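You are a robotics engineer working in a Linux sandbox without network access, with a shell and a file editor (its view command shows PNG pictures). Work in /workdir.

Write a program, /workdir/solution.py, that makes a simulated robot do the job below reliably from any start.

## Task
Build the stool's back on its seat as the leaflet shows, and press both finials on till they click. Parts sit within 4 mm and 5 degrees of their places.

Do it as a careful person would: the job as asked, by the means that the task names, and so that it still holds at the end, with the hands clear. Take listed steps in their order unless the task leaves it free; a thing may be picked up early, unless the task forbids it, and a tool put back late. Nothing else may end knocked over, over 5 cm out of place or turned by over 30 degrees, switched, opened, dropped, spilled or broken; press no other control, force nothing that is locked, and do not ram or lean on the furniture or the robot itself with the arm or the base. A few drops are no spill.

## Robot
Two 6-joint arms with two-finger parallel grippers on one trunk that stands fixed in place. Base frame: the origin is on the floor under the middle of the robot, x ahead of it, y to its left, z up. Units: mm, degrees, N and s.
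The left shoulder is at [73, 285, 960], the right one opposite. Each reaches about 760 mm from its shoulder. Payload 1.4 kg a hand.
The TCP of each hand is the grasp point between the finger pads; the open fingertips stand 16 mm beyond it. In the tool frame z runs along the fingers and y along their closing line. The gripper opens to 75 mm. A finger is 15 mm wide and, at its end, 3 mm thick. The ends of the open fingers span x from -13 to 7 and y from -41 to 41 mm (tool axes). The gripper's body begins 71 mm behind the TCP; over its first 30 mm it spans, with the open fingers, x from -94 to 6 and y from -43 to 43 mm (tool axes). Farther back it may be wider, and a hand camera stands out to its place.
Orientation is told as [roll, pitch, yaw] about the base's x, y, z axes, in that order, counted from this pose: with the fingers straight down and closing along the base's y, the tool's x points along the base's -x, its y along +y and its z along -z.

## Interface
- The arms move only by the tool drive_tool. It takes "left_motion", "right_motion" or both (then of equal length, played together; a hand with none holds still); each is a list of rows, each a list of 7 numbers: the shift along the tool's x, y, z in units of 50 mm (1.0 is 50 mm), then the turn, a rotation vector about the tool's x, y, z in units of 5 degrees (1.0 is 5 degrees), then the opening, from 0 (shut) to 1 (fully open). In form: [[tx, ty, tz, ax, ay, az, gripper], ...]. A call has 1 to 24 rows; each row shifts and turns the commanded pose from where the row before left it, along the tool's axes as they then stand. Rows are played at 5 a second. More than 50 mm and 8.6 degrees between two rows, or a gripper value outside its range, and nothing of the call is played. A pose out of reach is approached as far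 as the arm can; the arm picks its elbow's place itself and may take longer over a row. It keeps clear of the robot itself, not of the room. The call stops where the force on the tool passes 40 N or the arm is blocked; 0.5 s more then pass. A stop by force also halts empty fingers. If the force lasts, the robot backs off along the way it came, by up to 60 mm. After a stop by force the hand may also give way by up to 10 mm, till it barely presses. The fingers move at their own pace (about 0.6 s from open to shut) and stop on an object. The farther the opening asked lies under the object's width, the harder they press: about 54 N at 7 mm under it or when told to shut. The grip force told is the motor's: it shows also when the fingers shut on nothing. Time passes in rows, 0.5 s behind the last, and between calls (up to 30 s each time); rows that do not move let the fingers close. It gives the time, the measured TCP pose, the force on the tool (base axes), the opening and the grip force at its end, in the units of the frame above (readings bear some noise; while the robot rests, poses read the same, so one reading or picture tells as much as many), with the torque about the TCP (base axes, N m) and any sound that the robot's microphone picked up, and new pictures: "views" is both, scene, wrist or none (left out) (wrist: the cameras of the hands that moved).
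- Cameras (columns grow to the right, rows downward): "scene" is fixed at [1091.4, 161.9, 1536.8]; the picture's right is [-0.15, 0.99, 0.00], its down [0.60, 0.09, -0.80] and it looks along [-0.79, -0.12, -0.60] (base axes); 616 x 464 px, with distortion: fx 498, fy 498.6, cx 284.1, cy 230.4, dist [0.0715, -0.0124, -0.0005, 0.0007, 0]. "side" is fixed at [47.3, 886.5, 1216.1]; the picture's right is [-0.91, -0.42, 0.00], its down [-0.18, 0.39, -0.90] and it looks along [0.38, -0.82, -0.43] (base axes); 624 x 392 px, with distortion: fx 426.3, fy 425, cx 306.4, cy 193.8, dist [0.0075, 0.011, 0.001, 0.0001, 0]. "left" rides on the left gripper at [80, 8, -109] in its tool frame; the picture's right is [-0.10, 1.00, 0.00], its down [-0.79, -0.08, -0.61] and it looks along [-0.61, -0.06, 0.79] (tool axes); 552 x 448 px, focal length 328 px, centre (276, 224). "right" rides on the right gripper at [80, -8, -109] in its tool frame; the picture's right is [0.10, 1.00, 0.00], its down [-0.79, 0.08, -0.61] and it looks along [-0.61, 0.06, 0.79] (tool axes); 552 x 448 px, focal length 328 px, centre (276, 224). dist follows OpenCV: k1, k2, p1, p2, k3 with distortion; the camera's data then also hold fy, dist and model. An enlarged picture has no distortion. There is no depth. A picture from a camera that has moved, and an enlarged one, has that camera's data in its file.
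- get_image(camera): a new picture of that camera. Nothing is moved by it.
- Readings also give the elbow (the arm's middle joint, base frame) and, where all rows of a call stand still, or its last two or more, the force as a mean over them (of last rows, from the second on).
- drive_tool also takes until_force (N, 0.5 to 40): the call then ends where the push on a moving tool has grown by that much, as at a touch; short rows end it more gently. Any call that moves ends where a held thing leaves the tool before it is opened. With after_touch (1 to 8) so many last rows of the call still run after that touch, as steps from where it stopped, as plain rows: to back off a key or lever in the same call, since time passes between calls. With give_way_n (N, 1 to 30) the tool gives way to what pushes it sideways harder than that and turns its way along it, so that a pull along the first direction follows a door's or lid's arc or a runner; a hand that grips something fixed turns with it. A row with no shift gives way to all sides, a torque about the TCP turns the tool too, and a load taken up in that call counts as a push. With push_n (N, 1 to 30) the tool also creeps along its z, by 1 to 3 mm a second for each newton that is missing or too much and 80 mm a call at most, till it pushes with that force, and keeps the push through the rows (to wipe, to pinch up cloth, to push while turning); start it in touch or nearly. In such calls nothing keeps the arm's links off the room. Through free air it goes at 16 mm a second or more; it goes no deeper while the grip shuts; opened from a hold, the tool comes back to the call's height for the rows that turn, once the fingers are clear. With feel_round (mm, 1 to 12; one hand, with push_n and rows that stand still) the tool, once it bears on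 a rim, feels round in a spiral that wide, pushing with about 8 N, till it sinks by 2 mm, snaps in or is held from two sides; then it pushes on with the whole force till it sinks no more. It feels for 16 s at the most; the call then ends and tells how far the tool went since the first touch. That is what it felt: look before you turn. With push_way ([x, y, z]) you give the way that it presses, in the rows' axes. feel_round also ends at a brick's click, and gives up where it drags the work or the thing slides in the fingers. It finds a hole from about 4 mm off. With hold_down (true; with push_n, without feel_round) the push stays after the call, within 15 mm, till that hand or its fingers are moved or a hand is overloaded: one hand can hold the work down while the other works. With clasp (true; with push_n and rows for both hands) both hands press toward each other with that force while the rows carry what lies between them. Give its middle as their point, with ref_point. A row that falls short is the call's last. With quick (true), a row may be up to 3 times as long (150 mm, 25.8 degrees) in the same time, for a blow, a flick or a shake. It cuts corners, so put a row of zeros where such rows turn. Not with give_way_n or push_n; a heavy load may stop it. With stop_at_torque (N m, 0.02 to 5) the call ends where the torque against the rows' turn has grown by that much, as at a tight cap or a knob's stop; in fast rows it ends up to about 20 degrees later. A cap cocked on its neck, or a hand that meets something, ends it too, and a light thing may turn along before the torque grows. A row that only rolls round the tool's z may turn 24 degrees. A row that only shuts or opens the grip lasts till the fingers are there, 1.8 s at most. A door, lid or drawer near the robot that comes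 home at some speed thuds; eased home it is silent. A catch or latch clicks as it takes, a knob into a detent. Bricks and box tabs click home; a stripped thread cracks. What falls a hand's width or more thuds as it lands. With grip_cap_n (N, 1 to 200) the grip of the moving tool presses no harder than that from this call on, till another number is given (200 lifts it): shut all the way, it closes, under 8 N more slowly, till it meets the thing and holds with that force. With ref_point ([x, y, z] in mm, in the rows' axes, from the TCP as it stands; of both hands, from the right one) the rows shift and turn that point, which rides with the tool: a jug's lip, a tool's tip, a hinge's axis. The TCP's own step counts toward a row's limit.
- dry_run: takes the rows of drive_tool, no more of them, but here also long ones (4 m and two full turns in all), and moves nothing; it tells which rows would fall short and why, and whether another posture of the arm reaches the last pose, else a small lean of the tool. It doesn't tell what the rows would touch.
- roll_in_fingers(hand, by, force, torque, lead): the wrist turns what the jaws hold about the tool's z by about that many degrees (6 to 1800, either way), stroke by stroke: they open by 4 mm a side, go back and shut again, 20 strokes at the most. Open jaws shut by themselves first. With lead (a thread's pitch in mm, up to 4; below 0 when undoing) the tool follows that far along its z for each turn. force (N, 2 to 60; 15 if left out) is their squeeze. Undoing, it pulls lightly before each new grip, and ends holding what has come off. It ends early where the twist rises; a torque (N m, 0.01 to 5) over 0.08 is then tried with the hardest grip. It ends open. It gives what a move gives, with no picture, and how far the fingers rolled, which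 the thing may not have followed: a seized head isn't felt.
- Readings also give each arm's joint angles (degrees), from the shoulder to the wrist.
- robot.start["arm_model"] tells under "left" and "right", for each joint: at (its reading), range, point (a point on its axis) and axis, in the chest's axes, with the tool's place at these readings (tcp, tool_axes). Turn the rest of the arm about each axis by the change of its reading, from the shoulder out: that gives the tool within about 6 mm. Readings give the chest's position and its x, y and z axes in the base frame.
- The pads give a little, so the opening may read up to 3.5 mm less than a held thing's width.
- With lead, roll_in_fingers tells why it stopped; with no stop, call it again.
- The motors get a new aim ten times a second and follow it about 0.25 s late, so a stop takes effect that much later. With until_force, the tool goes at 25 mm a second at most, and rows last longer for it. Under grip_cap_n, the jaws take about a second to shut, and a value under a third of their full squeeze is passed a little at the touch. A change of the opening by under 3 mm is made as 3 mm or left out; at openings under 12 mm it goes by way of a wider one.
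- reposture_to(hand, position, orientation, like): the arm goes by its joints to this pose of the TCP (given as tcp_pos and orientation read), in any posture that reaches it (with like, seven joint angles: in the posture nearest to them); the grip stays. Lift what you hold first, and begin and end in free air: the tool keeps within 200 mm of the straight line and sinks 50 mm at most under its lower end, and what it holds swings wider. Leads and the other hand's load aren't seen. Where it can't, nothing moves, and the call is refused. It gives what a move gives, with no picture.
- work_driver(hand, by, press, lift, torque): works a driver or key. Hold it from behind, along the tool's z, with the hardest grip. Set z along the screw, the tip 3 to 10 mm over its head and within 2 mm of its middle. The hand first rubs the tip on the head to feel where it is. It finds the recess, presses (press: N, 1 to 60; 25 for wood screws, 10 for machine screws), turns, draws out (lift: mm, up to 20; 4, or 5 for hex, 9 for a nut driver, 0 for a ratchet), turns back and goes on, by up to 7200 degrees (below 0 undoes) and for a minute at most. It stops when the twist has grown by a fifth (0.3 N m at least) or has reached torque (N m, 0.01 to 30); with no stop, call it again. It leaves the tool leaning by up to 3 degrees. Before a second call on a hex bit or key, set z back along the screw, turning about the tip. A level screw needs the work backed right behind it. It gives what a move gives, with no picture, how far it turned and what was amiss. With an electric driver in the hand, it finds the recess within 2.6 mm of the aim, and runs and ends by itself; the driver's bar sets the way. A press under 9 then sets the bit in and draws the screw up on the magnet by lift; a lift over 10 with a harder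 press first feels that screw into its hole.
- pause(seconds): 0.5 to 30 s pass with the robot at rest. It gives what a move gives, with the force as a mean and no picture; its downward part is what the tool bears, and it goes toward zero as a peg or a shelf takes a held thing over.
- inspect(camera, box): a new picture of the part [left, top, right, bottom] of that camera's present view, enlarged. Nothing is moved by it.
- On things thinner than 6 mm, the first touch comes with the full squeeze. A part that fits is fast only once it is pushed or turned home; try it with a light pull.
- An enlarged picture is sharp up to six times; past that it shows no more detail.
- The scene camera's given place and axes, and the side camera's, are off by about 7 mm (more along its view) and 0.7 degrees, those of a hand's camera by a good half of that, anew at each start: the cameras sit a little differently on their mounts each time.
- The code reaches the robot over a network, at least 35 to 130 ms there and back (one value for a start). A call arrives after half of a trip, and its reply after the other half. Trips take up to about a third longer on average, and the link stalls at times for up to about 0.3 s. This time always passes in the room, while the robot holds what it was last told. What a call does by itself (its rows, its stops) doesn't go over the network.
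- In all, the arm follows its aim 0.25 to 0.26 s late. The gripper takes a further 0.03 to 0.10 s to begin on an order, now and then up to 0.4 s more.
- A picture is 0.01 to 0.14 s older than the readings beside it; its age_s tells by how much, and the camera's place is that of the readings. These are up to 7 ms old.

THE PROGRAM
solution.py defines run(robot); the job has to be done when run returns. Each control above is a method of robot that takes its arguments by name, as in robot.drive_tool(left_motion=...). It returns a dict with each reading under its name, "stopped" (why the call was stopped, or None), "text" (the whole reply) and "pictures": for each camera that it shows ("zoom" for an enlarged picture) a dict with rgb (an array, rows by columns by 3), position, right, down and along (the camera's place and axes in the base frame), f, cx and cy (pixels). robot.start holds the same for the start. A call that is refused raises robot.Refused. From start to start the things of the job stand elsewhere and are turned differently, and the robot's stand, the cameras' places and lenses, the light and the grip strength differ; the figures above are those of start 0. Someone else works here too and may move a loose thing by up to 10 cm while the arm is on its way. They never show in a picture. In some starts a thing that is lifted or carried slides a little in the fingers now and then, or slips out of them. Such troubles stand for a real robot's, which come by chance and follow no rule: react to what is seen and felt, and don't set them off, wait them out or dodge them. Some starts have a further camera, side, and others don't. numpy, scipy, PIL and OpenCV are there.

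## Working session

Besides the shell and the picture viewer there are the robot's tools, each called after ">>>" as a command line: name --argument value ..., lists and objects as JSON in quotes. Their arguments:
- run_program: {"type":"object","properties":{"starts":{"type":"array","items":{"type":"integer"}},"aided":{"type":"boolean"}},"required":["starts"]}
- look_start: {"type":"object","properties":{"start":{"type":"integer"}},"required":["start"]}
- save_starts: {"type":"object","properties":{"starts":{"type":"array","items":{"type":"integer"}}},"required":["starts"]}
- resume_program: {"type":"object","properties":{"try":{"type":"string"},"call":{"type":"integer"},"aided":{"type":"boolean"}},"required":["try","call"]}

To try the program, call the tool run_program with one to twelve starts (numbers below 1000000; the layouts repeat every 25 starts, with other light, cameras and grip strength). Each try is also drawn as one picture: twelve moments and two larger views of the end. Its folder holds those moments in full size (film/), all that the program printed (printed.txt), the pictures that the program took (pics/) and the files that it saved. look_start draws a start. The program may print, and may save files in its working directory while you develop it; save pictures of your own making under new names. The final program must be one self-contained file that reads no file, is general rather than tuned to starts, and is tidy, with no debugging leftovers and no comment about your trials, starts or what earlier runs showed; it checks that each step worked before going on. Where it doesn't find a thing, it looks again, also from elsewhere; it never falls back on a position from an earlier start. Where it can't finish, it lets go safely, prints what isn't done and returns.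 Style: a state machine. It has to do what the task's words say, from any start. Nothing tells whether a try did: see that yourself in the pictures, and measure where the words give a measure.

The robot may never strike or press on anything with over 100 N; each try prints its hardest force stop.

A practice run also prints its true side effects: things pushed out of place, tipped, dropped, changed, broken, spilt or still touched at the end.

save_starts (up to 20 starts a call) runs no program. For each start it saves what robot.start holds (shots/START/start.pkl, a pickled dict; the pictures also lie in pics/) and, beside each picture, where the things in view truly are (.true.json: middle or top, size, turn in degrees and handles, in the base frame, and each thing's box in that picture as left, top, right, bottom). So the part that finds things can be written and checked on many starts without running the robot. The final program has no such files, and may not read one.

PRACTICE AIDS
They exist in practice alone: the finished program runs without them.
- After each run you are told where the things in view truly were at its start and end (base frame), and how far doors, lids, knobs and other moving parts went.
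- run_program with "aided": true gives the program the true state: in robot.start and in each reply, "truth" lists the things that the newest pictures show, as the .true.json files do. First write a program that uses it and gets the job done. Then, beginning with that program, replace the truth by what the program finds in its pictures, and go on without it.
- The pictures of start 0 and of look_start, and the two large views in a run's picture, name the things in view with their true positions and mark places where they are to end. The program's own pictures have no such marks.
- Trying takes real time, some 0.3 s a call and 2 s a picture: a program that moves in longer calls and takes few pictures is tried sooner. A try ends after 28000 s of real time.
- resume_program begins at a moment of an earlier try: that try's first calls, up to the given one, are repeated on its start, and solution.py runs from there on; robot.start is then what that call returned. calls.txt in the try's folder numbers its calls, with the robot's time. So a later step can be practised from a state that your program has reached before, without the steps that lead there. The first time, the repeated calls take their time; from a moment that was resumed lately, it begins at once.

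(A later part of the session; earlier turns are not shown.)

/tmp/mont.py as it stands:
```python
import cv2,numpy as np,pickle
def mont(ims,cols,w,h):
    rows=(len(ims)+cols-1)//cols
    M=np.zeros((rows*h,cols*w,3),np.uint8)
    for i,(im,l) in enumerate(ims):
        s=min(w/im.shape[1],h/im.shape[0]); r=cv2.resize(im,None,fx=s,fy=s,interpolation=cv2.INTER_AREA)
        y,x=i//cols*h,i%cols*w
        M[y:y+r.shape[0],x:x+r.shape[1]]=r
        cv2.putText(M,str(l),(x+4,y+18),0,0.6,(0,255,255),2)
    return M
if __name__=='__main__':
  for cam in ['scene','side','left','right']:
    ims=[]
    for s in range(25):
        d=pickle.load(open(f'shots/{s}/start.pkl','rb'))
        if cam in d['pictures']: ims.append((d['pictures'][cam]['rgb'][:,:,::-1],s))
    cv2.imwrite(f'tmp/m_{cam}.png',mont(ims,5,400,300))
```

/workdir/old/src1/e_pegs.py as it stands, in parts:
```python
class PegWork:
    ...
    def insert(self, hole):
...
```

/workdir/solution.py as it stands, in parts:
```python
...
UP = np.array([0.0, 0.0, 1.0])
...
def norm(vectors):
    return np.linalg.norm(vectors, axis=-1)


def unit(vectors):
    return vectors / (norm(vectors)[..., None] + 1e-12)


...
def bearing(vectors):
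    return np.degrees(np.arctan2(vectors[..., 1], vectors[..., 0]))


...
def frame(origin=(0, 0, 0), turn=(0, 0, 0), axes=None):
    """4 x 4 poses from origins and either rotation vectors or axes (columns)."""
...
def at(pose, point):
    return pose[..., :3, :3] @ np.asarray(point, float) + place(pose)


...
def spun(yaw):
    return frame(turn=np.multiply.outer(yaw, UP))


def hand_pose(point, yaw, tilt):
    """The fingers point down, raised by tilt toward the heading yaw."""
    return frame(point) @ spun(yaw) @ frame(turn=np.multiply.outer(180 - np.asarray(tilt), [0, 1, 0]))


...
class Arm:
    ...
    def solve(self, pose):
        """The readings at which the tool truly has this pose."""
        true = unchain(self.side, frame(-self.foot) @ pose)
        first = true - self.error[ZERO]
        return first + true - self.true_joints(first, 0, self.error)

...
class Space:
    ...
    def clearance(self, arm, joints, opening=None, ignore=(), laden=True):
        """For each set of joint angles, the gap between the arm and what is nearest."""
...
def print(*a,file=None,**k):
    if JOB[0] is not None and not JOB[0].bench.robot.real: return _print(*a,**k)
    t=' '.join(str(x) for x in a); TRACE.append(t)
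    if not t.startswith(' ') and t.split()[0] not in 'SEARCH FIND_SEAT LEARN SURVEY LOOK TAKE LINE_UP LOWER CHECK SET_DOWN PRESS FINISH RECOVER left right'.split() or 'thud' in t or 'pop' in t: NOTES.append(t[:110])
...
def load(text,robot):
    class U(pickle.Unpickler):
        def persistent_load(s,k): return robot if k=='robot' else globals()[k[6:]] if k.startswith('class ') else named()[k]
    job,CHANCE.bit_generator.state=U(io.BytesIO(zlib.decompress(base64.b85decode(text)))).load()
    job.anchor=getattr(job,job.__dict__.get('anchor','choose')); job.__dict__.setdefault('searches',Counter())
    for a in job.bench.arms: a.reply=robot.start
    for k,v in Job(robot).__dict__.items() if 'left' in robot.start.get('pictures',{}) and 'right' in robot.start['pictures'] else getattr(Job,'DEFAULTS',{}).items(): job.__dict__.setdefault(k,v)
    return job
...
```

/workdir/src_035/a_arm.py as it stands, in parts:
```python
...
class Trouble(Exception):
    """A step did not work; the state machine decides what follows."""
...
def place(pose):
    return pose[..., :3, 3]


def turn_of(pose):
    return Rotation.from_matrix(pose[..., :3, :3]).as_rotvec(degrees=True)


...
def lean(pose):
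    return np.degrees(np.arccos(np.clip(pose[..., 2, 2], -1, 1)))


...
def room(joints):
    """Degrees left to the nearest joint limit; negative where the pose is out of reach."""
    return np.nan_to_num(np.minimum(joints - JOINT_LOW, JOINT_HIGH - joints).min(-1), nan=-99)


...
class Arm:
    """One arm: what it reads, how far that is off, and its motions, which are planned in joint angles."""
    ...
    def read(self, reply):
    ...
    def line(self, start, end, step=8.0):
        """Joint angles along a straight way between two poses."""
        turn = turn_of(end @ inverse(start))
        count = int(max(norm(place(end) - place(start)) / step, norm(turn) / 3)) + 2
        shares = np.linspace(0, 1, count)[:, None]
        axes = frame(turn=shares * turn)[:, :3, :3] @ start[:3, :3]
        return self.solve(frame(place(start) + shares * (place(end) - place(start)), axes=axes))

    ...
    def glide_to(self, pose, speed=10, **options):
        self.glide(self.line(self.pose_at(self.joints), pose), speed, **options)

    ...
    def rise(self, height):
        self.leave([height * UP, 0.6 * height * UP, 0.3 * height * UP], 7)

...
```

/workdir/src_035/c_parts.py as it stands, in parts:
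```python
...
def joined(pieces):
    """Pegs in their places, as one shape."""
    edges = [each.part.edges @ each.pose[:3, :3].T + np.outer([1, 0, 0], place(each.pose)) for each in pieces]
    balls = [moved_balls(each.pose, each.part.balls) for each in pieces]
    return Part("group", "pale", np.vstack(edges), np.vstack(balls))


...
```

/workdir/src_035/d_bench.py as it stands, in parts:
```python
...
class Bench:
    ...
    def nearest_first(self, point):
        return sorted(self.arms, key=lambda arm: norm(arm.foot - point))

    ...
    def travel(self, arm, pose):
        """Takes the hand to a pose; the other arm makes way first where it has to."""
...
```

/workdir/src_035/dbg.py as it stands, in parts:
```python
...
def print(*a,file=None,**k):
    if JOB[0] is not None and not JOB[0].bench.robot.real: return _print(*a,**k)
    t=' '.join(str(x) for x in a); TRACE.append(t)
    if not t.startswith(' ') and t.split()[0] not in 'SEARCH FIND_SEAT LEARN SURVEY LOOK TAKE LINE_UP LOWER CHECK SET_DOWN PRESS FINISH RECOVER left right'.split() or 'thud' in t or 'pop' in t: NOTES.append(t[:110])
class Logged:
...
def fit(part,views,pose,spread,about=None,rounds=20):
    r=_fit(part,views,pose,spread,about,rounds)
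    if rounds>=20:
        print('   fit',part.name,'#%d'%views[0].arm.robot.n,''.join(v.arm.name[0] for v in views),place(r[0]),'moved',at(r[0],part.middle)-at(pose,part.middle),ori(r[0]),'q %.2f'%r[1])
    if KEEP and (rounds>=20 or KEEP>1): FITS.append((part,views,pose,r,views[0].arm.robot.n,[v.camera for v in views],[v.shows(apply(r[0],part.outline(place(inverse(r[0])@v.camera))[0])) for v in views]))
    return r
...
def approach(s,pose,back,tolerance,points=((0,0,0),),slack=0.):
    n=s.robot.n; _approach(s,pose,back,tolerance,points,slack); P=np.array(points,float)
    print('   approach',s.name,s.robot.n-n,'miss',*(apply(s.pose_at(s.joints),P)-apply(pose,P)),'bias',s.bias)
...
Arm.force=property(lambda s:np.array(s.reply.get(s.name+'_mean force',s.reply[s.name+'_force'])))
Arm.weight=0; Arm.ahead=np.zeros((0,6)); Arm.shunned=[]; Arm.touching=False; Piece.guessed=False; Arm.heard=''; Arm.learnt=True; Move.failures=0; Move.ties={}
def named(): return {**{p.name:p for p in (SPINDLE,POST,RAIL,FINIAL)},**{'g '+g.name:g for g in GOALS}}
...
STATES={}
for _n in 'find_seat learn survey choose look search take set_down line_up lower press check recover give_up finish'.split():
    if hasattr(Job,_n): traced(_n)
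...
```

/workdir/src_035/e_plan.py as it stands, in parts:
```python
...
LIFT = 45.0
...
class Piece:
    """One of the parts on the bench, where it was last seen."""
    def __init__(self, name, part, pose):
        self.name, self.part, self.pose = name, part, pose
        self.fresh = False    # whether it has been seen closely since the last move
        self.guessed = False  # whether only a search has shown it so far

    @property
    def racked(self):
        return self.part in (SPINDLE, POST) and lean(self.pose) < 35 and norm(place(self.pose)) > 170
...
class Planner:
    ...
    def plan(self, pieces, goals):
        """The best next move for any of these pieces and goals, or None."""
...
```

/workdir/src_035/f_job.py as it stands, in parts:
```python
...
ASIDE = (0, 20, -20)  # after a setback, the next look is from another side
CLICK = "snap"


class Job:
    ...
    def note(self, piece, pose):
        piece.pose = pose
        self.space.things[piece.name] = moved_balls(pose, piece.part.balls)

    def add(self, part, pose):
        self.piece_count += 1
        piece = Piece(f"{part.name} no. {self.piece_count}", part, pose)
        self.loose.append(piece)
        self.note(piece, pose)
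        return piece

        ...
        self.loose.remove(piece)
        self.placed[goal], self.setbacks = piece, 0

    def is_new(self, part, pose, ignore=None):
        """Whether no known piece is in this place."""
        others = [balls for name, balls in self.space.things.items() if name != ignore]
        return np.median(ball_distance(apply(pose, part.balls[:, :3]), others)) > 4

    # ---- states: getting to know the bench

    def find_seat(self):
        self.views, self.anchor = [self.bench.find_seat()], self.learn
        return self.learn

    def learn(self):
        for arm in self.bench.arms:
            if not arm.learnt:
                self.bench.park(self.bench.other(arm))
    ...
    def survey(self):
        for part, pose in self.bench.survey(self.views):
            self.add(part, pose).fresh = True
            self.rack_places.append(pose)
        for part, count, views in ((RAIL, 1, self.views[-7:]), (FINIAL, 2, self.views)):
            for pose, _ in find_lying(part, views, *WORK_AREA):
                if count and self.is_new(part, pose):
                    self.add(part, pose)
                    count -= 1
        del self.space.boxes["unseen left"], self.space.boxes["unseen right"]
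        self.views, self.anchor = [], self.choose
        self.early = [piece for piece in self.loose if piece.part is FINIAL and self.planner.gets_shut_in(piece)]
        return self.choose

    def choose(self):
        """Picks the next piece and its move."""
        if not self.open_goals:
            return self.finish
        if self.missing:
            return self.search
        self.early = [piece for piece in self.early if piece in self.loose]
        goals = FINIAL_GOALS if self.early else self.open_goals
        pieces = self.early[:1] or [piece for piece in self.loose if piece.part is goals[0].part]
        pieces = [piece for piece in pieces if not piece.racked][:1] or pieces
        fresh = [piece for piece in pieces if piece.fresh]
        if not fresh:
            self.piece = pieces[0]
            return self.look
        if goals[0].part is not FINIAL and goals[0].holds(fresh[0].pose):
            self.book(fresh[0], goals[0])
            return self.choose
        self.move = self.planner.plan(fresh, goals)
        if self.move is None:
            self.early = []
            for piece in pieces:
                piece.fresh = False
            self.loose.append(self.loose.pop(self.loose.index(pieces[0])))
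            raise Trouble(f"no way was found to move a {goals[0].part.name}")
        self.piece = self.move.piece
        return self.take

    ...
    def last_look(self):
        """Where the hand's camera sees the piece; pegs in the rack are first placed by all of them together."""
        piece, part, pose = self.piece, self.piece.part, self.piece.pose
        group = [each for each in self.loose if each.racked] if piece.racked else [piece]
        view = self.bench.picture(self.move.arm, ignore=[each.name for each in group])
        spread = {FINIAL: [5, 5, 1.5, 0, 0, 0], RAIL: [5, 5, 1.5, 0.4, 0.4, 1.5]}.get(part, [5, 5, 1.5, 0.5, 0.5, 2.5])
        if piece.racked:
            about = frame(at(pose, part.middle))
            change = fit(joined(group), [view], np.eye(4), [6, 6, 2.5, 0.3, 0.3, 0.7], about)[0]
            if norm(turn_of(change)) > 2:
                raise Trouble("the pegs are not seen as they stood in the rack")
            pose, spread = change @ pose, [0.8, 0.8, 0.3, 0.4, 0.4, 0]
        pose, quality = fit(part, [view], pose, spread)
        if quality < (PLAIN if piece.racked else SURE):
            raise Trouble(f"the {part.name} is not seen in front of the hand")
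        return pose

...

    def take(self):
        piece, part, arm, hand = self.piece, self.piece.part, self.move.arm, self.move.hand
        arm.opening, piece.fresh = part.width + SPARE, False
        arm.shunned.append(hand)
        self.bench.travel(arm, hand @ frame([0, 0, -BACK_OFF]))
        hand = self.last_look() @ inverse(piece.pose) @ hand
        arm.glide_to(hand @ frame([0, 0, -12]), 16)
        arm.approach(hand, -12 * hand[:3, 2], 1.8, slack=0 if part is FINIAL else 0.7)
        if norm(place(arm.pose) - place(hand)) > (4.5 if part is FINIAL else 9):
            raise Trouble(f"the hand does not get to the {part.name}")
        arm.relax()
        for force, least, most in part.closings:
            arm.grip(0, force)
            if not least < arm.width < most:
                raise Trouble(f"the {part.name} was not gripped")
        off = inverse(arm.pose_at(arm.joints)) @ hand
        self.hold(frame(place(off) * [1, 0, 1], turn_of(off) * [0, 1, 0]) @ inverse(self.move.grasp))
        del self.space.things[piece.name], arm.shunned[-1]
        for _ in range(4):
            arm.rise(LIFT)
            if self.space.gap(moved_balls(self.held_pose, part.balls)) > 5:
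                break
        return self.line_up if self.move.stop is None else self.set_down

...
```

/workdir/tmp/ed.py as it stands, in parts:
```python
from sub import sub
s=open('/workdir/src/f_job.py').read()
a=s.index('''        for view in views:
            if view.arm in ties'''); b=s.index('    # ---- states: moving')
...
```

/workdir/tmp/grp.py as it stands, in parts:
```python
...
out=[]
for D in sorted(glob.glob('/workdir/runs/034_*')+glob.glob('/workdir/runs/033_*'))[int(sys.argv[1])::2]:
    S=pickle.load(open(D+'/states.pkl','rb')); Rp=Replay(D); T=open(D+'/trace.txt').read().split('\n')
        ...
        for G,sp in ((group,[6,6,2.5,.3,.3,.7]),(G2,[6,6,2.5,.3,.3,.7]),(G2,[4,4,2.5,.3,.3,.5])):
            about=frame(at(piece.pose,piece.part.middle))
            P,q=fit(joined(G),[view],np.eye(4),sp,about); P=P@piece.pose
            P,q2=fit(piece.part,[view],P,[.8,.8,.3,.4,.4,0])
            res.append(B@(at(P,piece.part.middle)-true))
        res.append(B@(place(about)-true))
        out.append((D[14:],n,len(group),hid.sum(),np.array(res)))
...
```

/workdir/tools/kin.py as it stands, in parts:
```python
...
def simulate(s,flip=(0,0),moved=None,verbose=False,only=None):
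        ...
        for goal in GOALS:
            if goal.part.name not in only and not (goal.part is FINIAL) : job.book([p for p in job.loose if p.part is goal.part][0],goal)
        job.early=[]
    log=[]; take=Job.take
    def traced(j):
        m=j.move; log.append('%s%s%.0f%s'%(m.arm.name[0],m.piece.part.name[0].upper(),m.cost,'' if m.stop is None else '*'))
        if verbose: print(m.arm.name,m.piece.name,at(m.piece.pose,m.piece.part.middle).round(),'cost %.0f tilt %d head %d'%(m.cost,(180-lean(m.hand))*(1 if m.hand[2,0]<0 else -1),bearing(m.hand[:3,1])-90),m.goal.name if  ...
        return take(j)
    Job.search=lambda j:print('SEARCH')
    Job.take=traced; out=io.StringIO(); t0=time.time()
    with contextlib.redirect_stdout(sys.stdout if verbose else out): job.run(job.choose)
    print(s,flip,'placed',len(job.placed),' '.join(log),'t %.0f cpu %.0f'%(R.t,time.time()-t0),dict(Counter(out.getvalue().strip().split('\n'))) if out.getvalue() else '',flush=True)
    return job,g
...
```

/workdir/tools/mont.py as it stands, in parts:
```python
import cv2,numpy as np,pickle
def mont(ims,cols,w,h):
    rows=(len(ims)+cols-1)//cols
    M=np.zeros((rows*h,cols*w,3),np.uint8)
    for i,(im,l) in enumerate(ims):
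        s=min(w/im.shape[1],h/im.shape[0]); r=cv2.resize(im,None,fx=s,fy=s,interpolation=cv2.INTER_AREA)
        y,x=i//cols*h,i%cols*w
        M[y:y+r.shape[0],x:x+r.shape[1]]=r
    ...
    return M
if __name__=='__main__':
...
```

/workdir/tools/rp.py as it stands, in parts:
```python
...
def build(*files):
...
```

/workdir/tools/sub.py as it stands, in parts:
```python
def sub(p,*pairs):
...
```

```bash
cd /workdir; cat > tmp/rake.py <<'E'
import sys,glob,pickle,time; sys.path.insert(0,'/workdir/tools')
from rp import *
D='/workdir/runs/036_start320'
g=build(D+'/solution.py'); globals().update({k:v for k,v in g.items() if k not in('run','print')})
np.set_printoptions(precision=1,suppress=True,linewidth=200)
S=pickle.load(open(D+'/states.pkl','rb'))
class R: start={}; real=False
job=load(S[316,'take'],R); arm=job.move.arm; piece=job.piece
m=at(piece.pose,piece.part.middle); out=unit((m-arm.foot)*[1,1,0]); print(m,norm((m-arm.foot)[:2]))
for tilt in (55,60,65,70,75):
  for roll in (90,-90):
    row=[]
    for beyond in (0,15,30,45,60):
        H=hand_pose(m+beyond*out+19*UP,bearing(out),tilt)@spun(roll)
        J=arm.solve(np.array([H,frame(-45*out)@H]))
        row.append('%4.0f/%3.0f/%3.0f'%(np.nan_to_num(J[0,2]),*np.nan_to_num(job.space.clearance(arm,np.nan_to_num(J),0,ignore=[piece.name,'left']))))
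    print(tilt,roll,row)
E
python tmp/rake.py
```

```text
[ 280.7 -367.   -13. ] 694.2580519450935
55 90 ['  57/ 32/ 16', '  46/ 32/ 21', '  30/ 32/ 29', '   0/ 32/ 32', '   0/ 32/ 32']
55 -90 ['  57/ 32/ 16', '  46/ 32/ 19', '  30/ 32/ 27', '   0/ 32/ 32', '   0/ 32/ 32']
60 90 ['  62/ 32/  9', '  53/ 32/ 13', '  41/ 32/ 23', '   0/ 32/ 32', '   0/ 32/ 32']
60 -90 ['  62/ 32/  9', '  53/ 32/ 11', '  41/ 32/ 20', '   0/ 32/ 32', '   0/ 32/ 32']
65 90 ['  65/ 26/  1', '  57/ 26/  6', '  47/ 26/ 17', '  31/ 26/ 26', '   0/ 32/ 26']
65 -90 ['  65/ 26/  1', '  57/ 26/  3', '  47/ 26/ 14', '  31/ 26/ 26', '   0/ 32/ 26']
70 90 ['  67/ 18/ -7', '  59/ 18/ -0', '  50/ 18/ 13', '  37/ 18/ 18', '   0/ 32/ 18']
70 -90 ['  67/ 18/ -7', '  59/ 18/ -3', '  50/ 18/  9', '  37/ 18/ 18', '   0/ 32/ 18']
75 90 ['  68/ 10/-15', '  60/ 10/ -3', '  51/ 10/  9', '  38/ 10/ 10', '   0/ 32/ 10']
75 -90 ['  68/ 10/-15', '  60/ 10/ -7', '  51/ 10/  8', '  38/ 10/ 10', '   0/ 32/ 10']
```

```bash
cd /workdir; PYTHONPATH=tools python - <<'E'
from sub import sub
sub('f_job.py',
('''        self.move = self.planner.plan(fresh, goals)
        if self.move is None:
''','''        self.move = self.planner.plan(fresh, goals)
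        if (self.move is None or self.move.cost > AWKWARD) and self.is_far(fresh[0]):
            self.piece = fresh[0]
            return self.draw_near
        if self.move is None:
'''),
('''    def take(self):
''','''    def draw_near(self):
        """Rolls a far piece toward the robot under the flat of the shut fingers, which reach farther than a grasp."""
        piece, middle = self.piece, at(self.piece.pose, self.piece.part.middle)
        arm = self.bench.nearest_first(middle)[0]
        out = unit((middle - arm.foot) * [1, 1, 0])
        hands = [hand_pose(middle + beyond * out + 6 * UP, bearing(out), 62) @ spun(roll) @ frame([5, 0, 0])
                 for beyond in (30, 22, 14, 6) for roll in (90, -90)]
        hand = next((hand for hand in hands if room(arm.solve(hand)) > 15), hands[-1])
        arm.opening, piece.fresh, piece.draws = 0, False, piece.draws + 1
        self.bench.travel(arm, frame(LIFT * UP) @ hand)
        arm.approach(frame(22 * UP) @ hand, 12 * UP, 3, slack=0.7)
        arm.glide_to(hand, 5)
        arm.glide_to(frame(middle - place(hand) - 12 * out + 6 * UP) @ hand @ frame([5, 0, 0]), 5)
        arm.rise(LIFT)
        return self.choose

    def take(self):
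'''),
('''    # ---- states: getting to know the bench
''','''    def is_far(self, piece):
        """Whether the piece lies at the limit of reach, and may still be drawn nearer."""
        reach = min(norm((at(piece.pose, piece.part.middle) - arm.foot)[:2]) for arm in self.bench.arms)
        return piece.part.turned and lean(piece.pose) > 35 and reach > 660 and piece.draws < 4

    # ---- states: getting to know the bench
'''),
('''CLICK = "snap"
''','''AWKWARD = 70.0        # the cost of a move that leaves no room for error
CLICK = "snap"
'''))
sub('e_plan.py',
('''        self.guessed = False  # whether only a search has shown it so far
''','''        self.guessed = False  # whether only a search has shown it so far
        self.draws = 0        # how often it has been drawn nearer
'''))
sub('dbg.py',
('Piece.guessed=False;','Piece.guessed=False; Piece.draws=0;'),
("choose look search take","choose look search draw_near take"),
("SURVEY LOOK TAKE","SURVEY LOOK DRAW_NEAR TAKE"))
E
cat > dev/x.py <<'E'
RESUME=('choose',RESUME[1])
STOP_AT=lambda s,n:n=='take'
_gt=Arm.glide_to
def gt(s,pose,*a,**k):
    _gt(s,pose,*a,**k); print('   glide off',place(s.pose)-place(pose),'F',s.force); s.robot.get_image(camera='right')
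Arm.glide_to=gt
E
python tools/res.py 036_start320 316 take dev/x.py
```

```text
[(316, 'take')]
```

>>> resume_program --try "runs/036_start320" --call 316

```text
start 320: the program ran to its end; ended at 711 s after 14 calls; force stops 0; side effects: none; picture: runs/037_start320/film.png
truly, at the start (base frame, mm): back post middle [575.0, -290.0, 842.0], turned -90.0 degrees; spindle middle [505.0, -150.0, 827.0], turned -90.0 degrees; spindle middle [435.0, -220.0, 827.0], turned -90.0 degrees; spindle middle [505.0, -220.0, 827.0], turned -90.0 degrees; spindle middle [505.0, -290.0, 827.0], turned -90.0 degrees; spindle middle [575.0, -220.0, 827.0], turned -90.0 degrees; spindle middle [435.0, -150.0, 827.0], turned -90.0 degrees; back post middle [575.0, -150.0, 842.0], turned -90.0 degrees; back rail middle [436.0, 493.0, 756.0], turned 69.0 degrees; ball finial middle [736.0, -256.0, 754.0], turned 121.0 degrees; ball finial middle [366.0, -336.0, 754.0], turned -136.0 degrees; stool seat middle [458.0, 100.0, 754.0], turned -90.0 degrees
truly, at the end (base frame, mm): back post middle [500.0, -23.0, 845.0], turned -75.0 degrees; spindle middle [565.0, 36.0, 830.0], turned -65.0 degrees; spindle middle [565.0, 164.0, 830.0], turned -30.0 degrees; spindle middle [580.0, 78.0, 830.0], turned -46.0 degrees; spindle middle [580.0, 122.0, 830.0], turned -58.0 degrees; spindle middle [537.0, 1.0, 830.0], turned -68.0 degrees; spindle middle [537.0, 199.0, 830.0], turned -44.0 degrees; back post middle [500.0, 222.0, 845.0], turned -93.0 degrees; back rail middle [539.0, 100.0, 914.0], turned -90.0 degrees; ball finial middle [711.0, -254.0, 754.0], turned -171.0 degrees; ball finial middle [366.0, -336.0, 754.0], turned -136.0 degrees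; stool seat middle [458.0, 100.0, 754.0], turned -90.0 degrees; carpenter pencil middle [889.0, -393.0, 743.0], turned -84.0 degrees; leaflet middle [793.0, 492.0, 873.0], turned -93.0 degrees
END #330 t=711 placed 9
```

```bash
cd /workdir; cat runs/037_start320/trace.txt | cut -c1-200; ls runs/037_start320/pics | grep png | tail -6; rm -f tmp/a.png; python - <<'E'
import cv2,numpy as np,glob
f=sorted(glob.glob('runs/037_start320/pics/*_right.png'))[-4:]
ims=[cv2.imread(x)[::-1,::-1].copy() for x in f]
cv2.imwrite('tmp/a.png',np.vstack([np.hstack(ims[:2]),np.hstack(ims[2:])]))
E
```

```text
DRAW_NEAR #316 t=0 
   approach right 1 miss [ 0.7 -0.9 -0.5] bias [ 0.1 -0.2  0.4 -0.4  0.1 -0. ]
   glide off [2.3 1.4 5.3] F [-10.6  -0.4   4.3]
   glide off [5.6 1.2 8.1] F [ 7.6 -0.5 -2.6]
LOOK #324 t=702 
   fit finial #330 r [ 254.2 -344.3  -17.2] moved [-0.8  0.7  0. ] lean 79.0@-73 yaw -73.9 q 0.94
   fit finial #330 r [ 248.  -345.1  -17.2] moved [-1.1 -0.6  0. ] lean 79.0@-72 yaw -72.4 q 0.92
TAKE #330 t=711 right finial no. 10 at [ 260.2 -365.   -13. ] cost 62 tilt 50 head 34 -> (array([-55., -35.,  15.]), 79)
END #330 t=711 placed 9
361_right.png
367_right.png
369_right.png
373_right.png
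376_right.png
```

View /workdir/tmp/a.png

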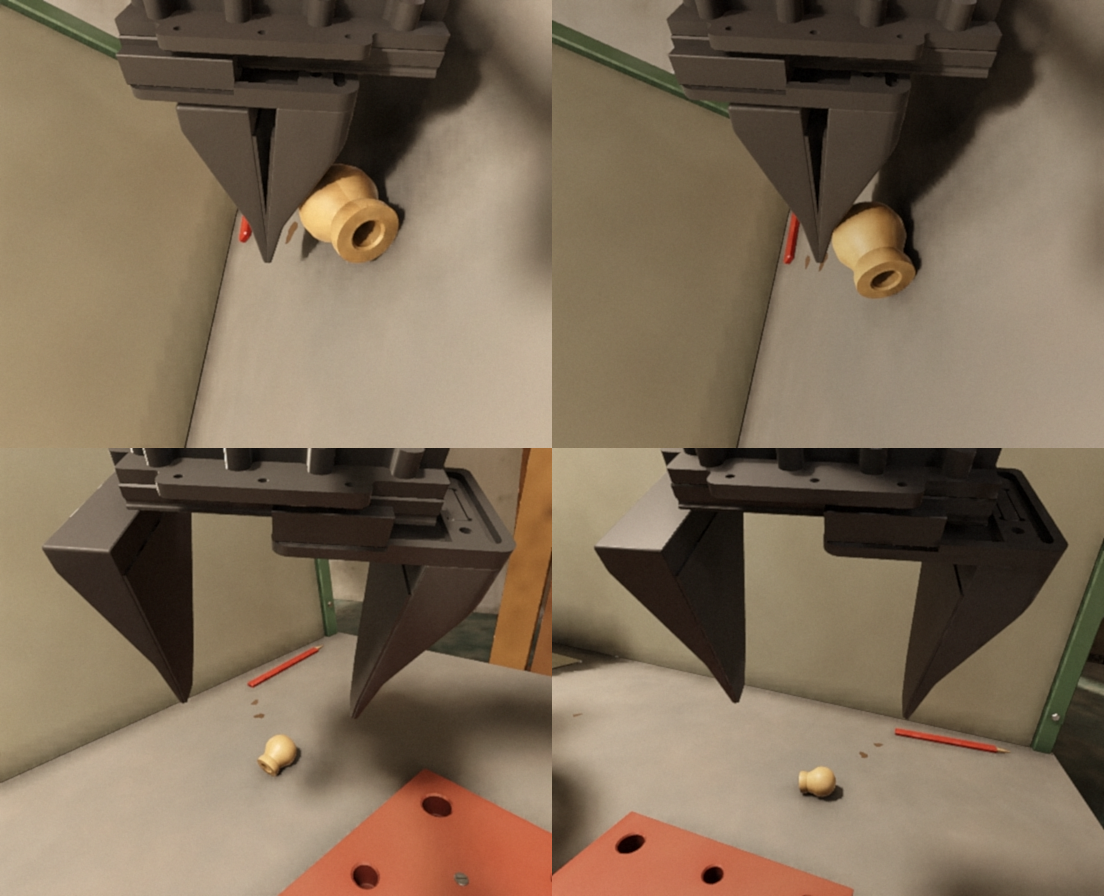

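```bash
cd /workdir; PYTHONPATH=tools python - <<'E'
from sub import sub
s=open('src/f_job.py').read()
a=s.index('    def draw_near'); b=s.index('    def take(self)')
new='''    def draw_near(self):
        """Rolls a far piece toward the robot under the flat of the shut fingers, which reach farther than a grasp."""
        piece, middle = self.piece, at(self.piece.pose, self.piece.part.middle)
        arm = self.bench.nearest_first(middle)[0]
        out = unit((middle - arm.foot) * [1, 1, 0])
        arm.opening, piece.fresh, piece.draws = 0, False, piece.draws + 1
        for beyond, tilt, roll in product((30, 22, 14, 6), (62, 56, 68), (90, -90)):
            spots = middle + np.outer([beyond, -12], out) + 6 * UP
            start, end = hand_pose(spots, bearing(out), tilt) @ spun(roll) @ frame([5, 0, 0])
            way = arm.line(start, end)
            if room(way).min() > 12 and self.space.clearance(arm, way, 0, [piece.name, "left", "right"]).min() > 3:
                self.bench.travel(arm, frame(LIFT * UP) @ start)
                arm.approach(frame(22 * UP) @ start, 12 * UP, 3, slack=0.7)
                arm.glide_to(start, 5)
                arm.glide_to(end, 5)
                arm.rise(LIFT)
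                return self.choose
        raise Trouble(f"the {piece.part.name} is out of reach")

'''
open('src/f_job.py','w').write(s[:a]+new+s[b:])
sub('f_job.py',('AWKWARD = 70.0 ','AWKWARD = 60.0 '),('piece.draws < 4','piece.draws < 3'))
E
sed -e 's/for G,sp in .*/for G,sp in ((group,[6,6,2.5,.3,.3,.7]),([piece],[5,5,1.5,.5,.5,0]),([piece],[4,4,2,.8,.8,0])):/' -e "s#glob.glob('/workdir/runs/034_\*')+glob.glob('/workdir/runs/033_\*')#glob.glob('/workdir/runs/036_*')+glob.glob('/workdir/runs/034_*')#" tmp/grp.py > tmp/grp2.py
sed -i "s/        nl=min/        if 'fit spindle' not in T[i+2] and 'fit post' not in T[i+2]: continue\n        nl=min/" tmp/grp2.py
export OMP_NUM_THREADS=1; (python tmp/grp2.py 0 > tmp/o1.txt 2>&1 &); python tmp/grp2.py 1 2>&1 | tail -3; sleep 15; tail -3 tmp/o1.txt; python - <<'E'
import pickle,numpy as np
np.set_printoptions(precision=1,suppress=True,linewidth=200)
o=pickle.load(open('tmp/grp0.pkl','rb'))+pickle.load(open('tmp/grp1.pkl','rb'))
R=np.array([x[4] for x in o]); print(len(o))
for k in range(4): print(k,'mean',R[:,k].mean(0),'sd',R[:,k].std(0),'p95',np.percentile(abs(R[:,k]),95,0),'max',abs(R[:,k]).max(0))
E
```

```text
192
0 mean [-1.1  0.7  0.1] sd [2.4 1.3 2.4] p95 [4.9 2.9 3.4] max [12.6  4.4 21.6]
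1 mean [0.  0.6 0. ] sd [5.4 1.5 2.9] p95 [12.   3.2  4.8] max [20.8  8.2 21.4]
2 mean [-0.7  0.6 -0.2] sd [4.1 1.5 3. ] p95 [8.  3.  5.2] max [17.5  8.4 21.6]
3 mean [-3.2  0.5  0.5] sd [2.7 2.9 3.6] p95 [7.9 5.4 7. ] max [11.1  9.6 21.4]
```

```bash
cd /workdir; sed -e 's/for G,sp in .*/for G,sp in ((group,[3,6,2.5,.3,.3,.5]),(group,[2,6,2.5,.3,.3,.3]),([piece],[2,5,2,.5,.5,0]),([piece],[1,5,2,.5,.5,0])):/' -e 's/about=frame(at(piece.pose,piece.part.middle))/about=frame(at(piece.pose,piece.part.middle))@spun(bearing(H[:3,2]))/' -e 's/res.append(B@(at(P,piece.part.middle)-true))/res.append(np.r_[B@(at(P,piece.part.middle)-true),tn,q2])/' -e 's/; P=P@piece.pose/; tn=norm(turn_of(P)); P=P@piece.pose/' -e 's/res.append(B@(place(about)-true))/res.append(np.r_[B@(place(about)-true),0,0])/' tmp/grp2.py > tmp/grp3.py
export OMP_NUM_THREADS=1; (python tmp/grp3.py 0 > tmp/o1.txt 2>&1 &); python tmp/grp3.py 1 2>&1 | tail -3; sleep 20; tail -3 tmp/o1.txt; python - <<'E'
import pickle,numpy as np
np.set_printoptions(precision=1,suppress=True,linewidth=200)
o=pickle.load(open('tmp/grp0.pkl','rb'))+pickle.load(open('tmp/grp1.pkl','rb'))
R=np.array([x[4] for x in o]); print(len(o))
for k in range(5): print(k,'mean',R[:,k].mean(0),'sd',R[:,k].std(0),'p95',np.percentile(abs(R[:,k]),95,0),'max',abs(R[:,k]).max(0),'qmin',np.sort(R[:,k,4])[:4]*100)
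E
```

```text
192
0 mean [-1.4  0.7  0.1  0.8  0.8] sd [2.3 1.3 2.4 0.3 0.1] p95 [5.4 2.9 3.4 1.3 0.9] max [12.4  4.4 21.3  1.7  0.9] qmin [50.7 51.4 52.  52.7]
1 mean [-1.5  0.7  0.1  0.7  0.8] sd [2.3 1.3 2.3 0.2 0.1] p95 [5.5 2.9 3.4 1.1 0.9] max [12.4  4.4 21.2  1.5  0.9] qmin [49.3 50.  52.7 52.8]
2 mean [-1.6  0.6 -0.5  0.5  0.8] sd [2.8 1.4 3.  0.3 0.1] p95 [6.3 2.9 5.3 1.1 0.9] max [10.6  7.8 21.5  1.4  0.9] qmin [54.1 55.3 56.  56.3]
3 mean [-2.3  0.6 -0.7  0.6  0.8] sd [2.6 1.4 3.1 0.3 0.1] p95 [6.6 2.8 5.5 1.1 0.9] max [10.7  7.9 21.2  1.6  0.9] qmin [52.7 54.7 55.3 55.6]
4 mean [-3.2  0.5  0.5  0.   0. ] sd [2.7 2.9 3.6 0.  0. ] p95 [7.9 5.4 7.  0.  0. ] max [11.1  9.6 21.4  0.   0. ] qmin [0. 0. 0. 0.]
```

```bash
cd /workdir; PYTHONPATH=tools python - <<'E'
from sub import sub
sub('f_job.py',
('''        group = [each for each in self.loose if each.racked] if piece.racked else [piece]
''','''        group = [each for each in self.loose if each.surveyed] if piece.surveyed else [piece]
'''),
('''            about = frame(at(pose, part.middle))
            change = fit(joined(group), [view], np.eye(4), [6, 6, 2.5, 0.3, 0.3, 0.7], about)[0]
            if norm(turn_of(change)) > 2:
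                raise Trouble("the pegs are not seen as they stood in the rack")
            pose, spread = change @ pose, [0.8, 0.8, 0.3, 0.4, 0.4, 0]
''','''            about = frame(at(pose, part.middle)) @ spun(bearing(place(pose) - place(view.camera)))
            pose = fit(joined(group), [view], np.eye(4), [2.5, 6, 2.5, 0.3, 0.3, 0.4], about)[0] @ pose
            spread = [0.8, 0.8, 0.3, 0.4, 0.4, 0]
'''),
('''        piece.pose = pose
        self.space.things''','''        piece.pose, piece.surveyed = pose, False
        self.space.things'''),
('''            self.add(part, pose).fresh = True
''','''            peg = self.add(part, pose)
            peg.fresh = peg.surveyed = True
'''))
sub('e_plan.py',
('''        self.fresh = False    # whether it has been seen closely since the last move
        self.guessed = False  # whether only a search has shown it so far
        self.draws = 0        # how often it has been drawn nearer
''','''        self.fresh = False     # whether it has been seen closely since the last move
        self.guessed = False   # whether only a search has shown it so far
        self.surveyed = False  # whether its pose stems from the views of the whole rack
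        self.draws = 0         # how often it has been drawn nearer
'''))
sub('dbg.py',('Piece.draws=0;','Piece.draws=0; Piece.surveyed=False;'))
E
diff src_035/f_job.py src/f_job.py; sh tools/b.sh; awk 'length>120' src/[a-y]_*.py | grep -v "^ *$" | head -3; export OMP_NUM_THREADS=1; sed -i 's/    Job.search=lambda/    Job.draw_near=lambda j:(print("DRAW"),setattr(j.piece,"draws",9),j.choose)[2]\n    Job.search=lambda/' tools/kin.py; timeout 300 python tools/kin.py 20 19 11 fin | cut -c1-200
```

```text
8a9
> AWKWARD = 60.0        # the cost of a move that leaves no room for error
52c53
<         piece.pose = pose
---
>         piece.pose, piece.surveyed = pose, False
79a81,85
>     def is_far(self, piece):
>         """Whether the piece lies at the limit of reach, and may still be drawn nearer."""
>         reach = min(norm((at(piece.pose, piece.part.middle) - arm.foot)[:2]) for arm in self.bench.arms)
>         return piece.part.turned and lean(piece.pose) > 35 and reach > 660 and piece.draws < 3
> 
96c102,103
<             self.add(part, pose).fresh = True
---
>             peg = self.add(part, pose)
>             peg.fresh = peg.surveyed = True
125a133,135
>         if (self.move is None or self.move.cost > AWKWARD) and self.is_far(fresh[0]):
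>             self.piece = fresh[0]
>             return self.draw_near
250c260
<         group = [each for each in self.loose if each.racked] if piece.racked else [piece]
---
>         group = [each for each in self.loose if each.surveyed] if piece.surveyed else [piece]
254,258c264,266
<             about = frame(at(pose, part.middle))
<             change = fit(joined(group), [view], np.eye(4), [6, 6, 2.5, 0.3, 0.3, 0.7], about)[0]
<             if norm(turn_of(change)) > 2:
<                 raise Trouble("the pegs are not seen as they stood in the rack")
<             pose, spread = change @ pose, [0.8, 0.8, 0.3, 0.4, 0.4, 0]
---
>             about = frame(at(pose, part.middle)) @ spun(bearing(place(pose) - place(view.camera)))
>             pose = fit(joined(group), [view], np.eye(4), [2.5, 6, 2.5, 0.3, 0.3, 0.4], about)[0] @ pose
>             spread = [0.8, 0.8, 0.3, 0.4, 0.4, 0]
306a315,333
> 
>     def draw_near(self):
>         """Rolls a far piece toward the robot under the flat of the shut fingers, which reach farther than a grasp."""
>         piece, middle = self.piece, at(self.piece.pose, self.piece.part.middle)
>         arm = self.bench.nearest_first(middle)[0]
>         out = unit((middle - arm.foot) * [1, 1, 0])
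>         arm.opening, piece.fresh, piece.draws = 0, False, piece.draws + 1
>         for beyond, tilt, roll in product((30, 22, 14, 6), (62, 56, 68), (90, -90)):
>             spots = middle + np.outer([beyond, -12], out) + 6 * UP
>             start, end = hand_pose(spots, bearing(out), tilt) @ spun(roll) @ frame([5, 0, 0])
>             way = arm.line(start, end)
>             if room(way).min() > 12 and self.space.clearance(arm, way, 0, [piece.name, "left", "right"]).min() > 3:
>                 self.bench.travel(arm, frame(LIFT * UP) @ start)
>                 arm.approach(frame(22 * UP) @ start, 12 * UP, 3, slack=0.7)
>                 arm.glide_to(start, 5)
>                 arm.glide_to(end, 5)
>                 arm.rise(LIFT)
>                 return self.choose
>         raise Trouble(f"the {piece.part.name} is out of reach")
20 (0, 0) placed 11 rF66* lF23* lF5 rF28* rF8 t 242 cpu 39 {'DRAW': 1}
19 (1, 1) placed 11 rF36* lF5 rF26* rF6 t 198 cpu 19 
11 (1, 1) placed 11 lF50* lF23* lF5 rF55* lF27* rF8 t 289 cpu 41 
```

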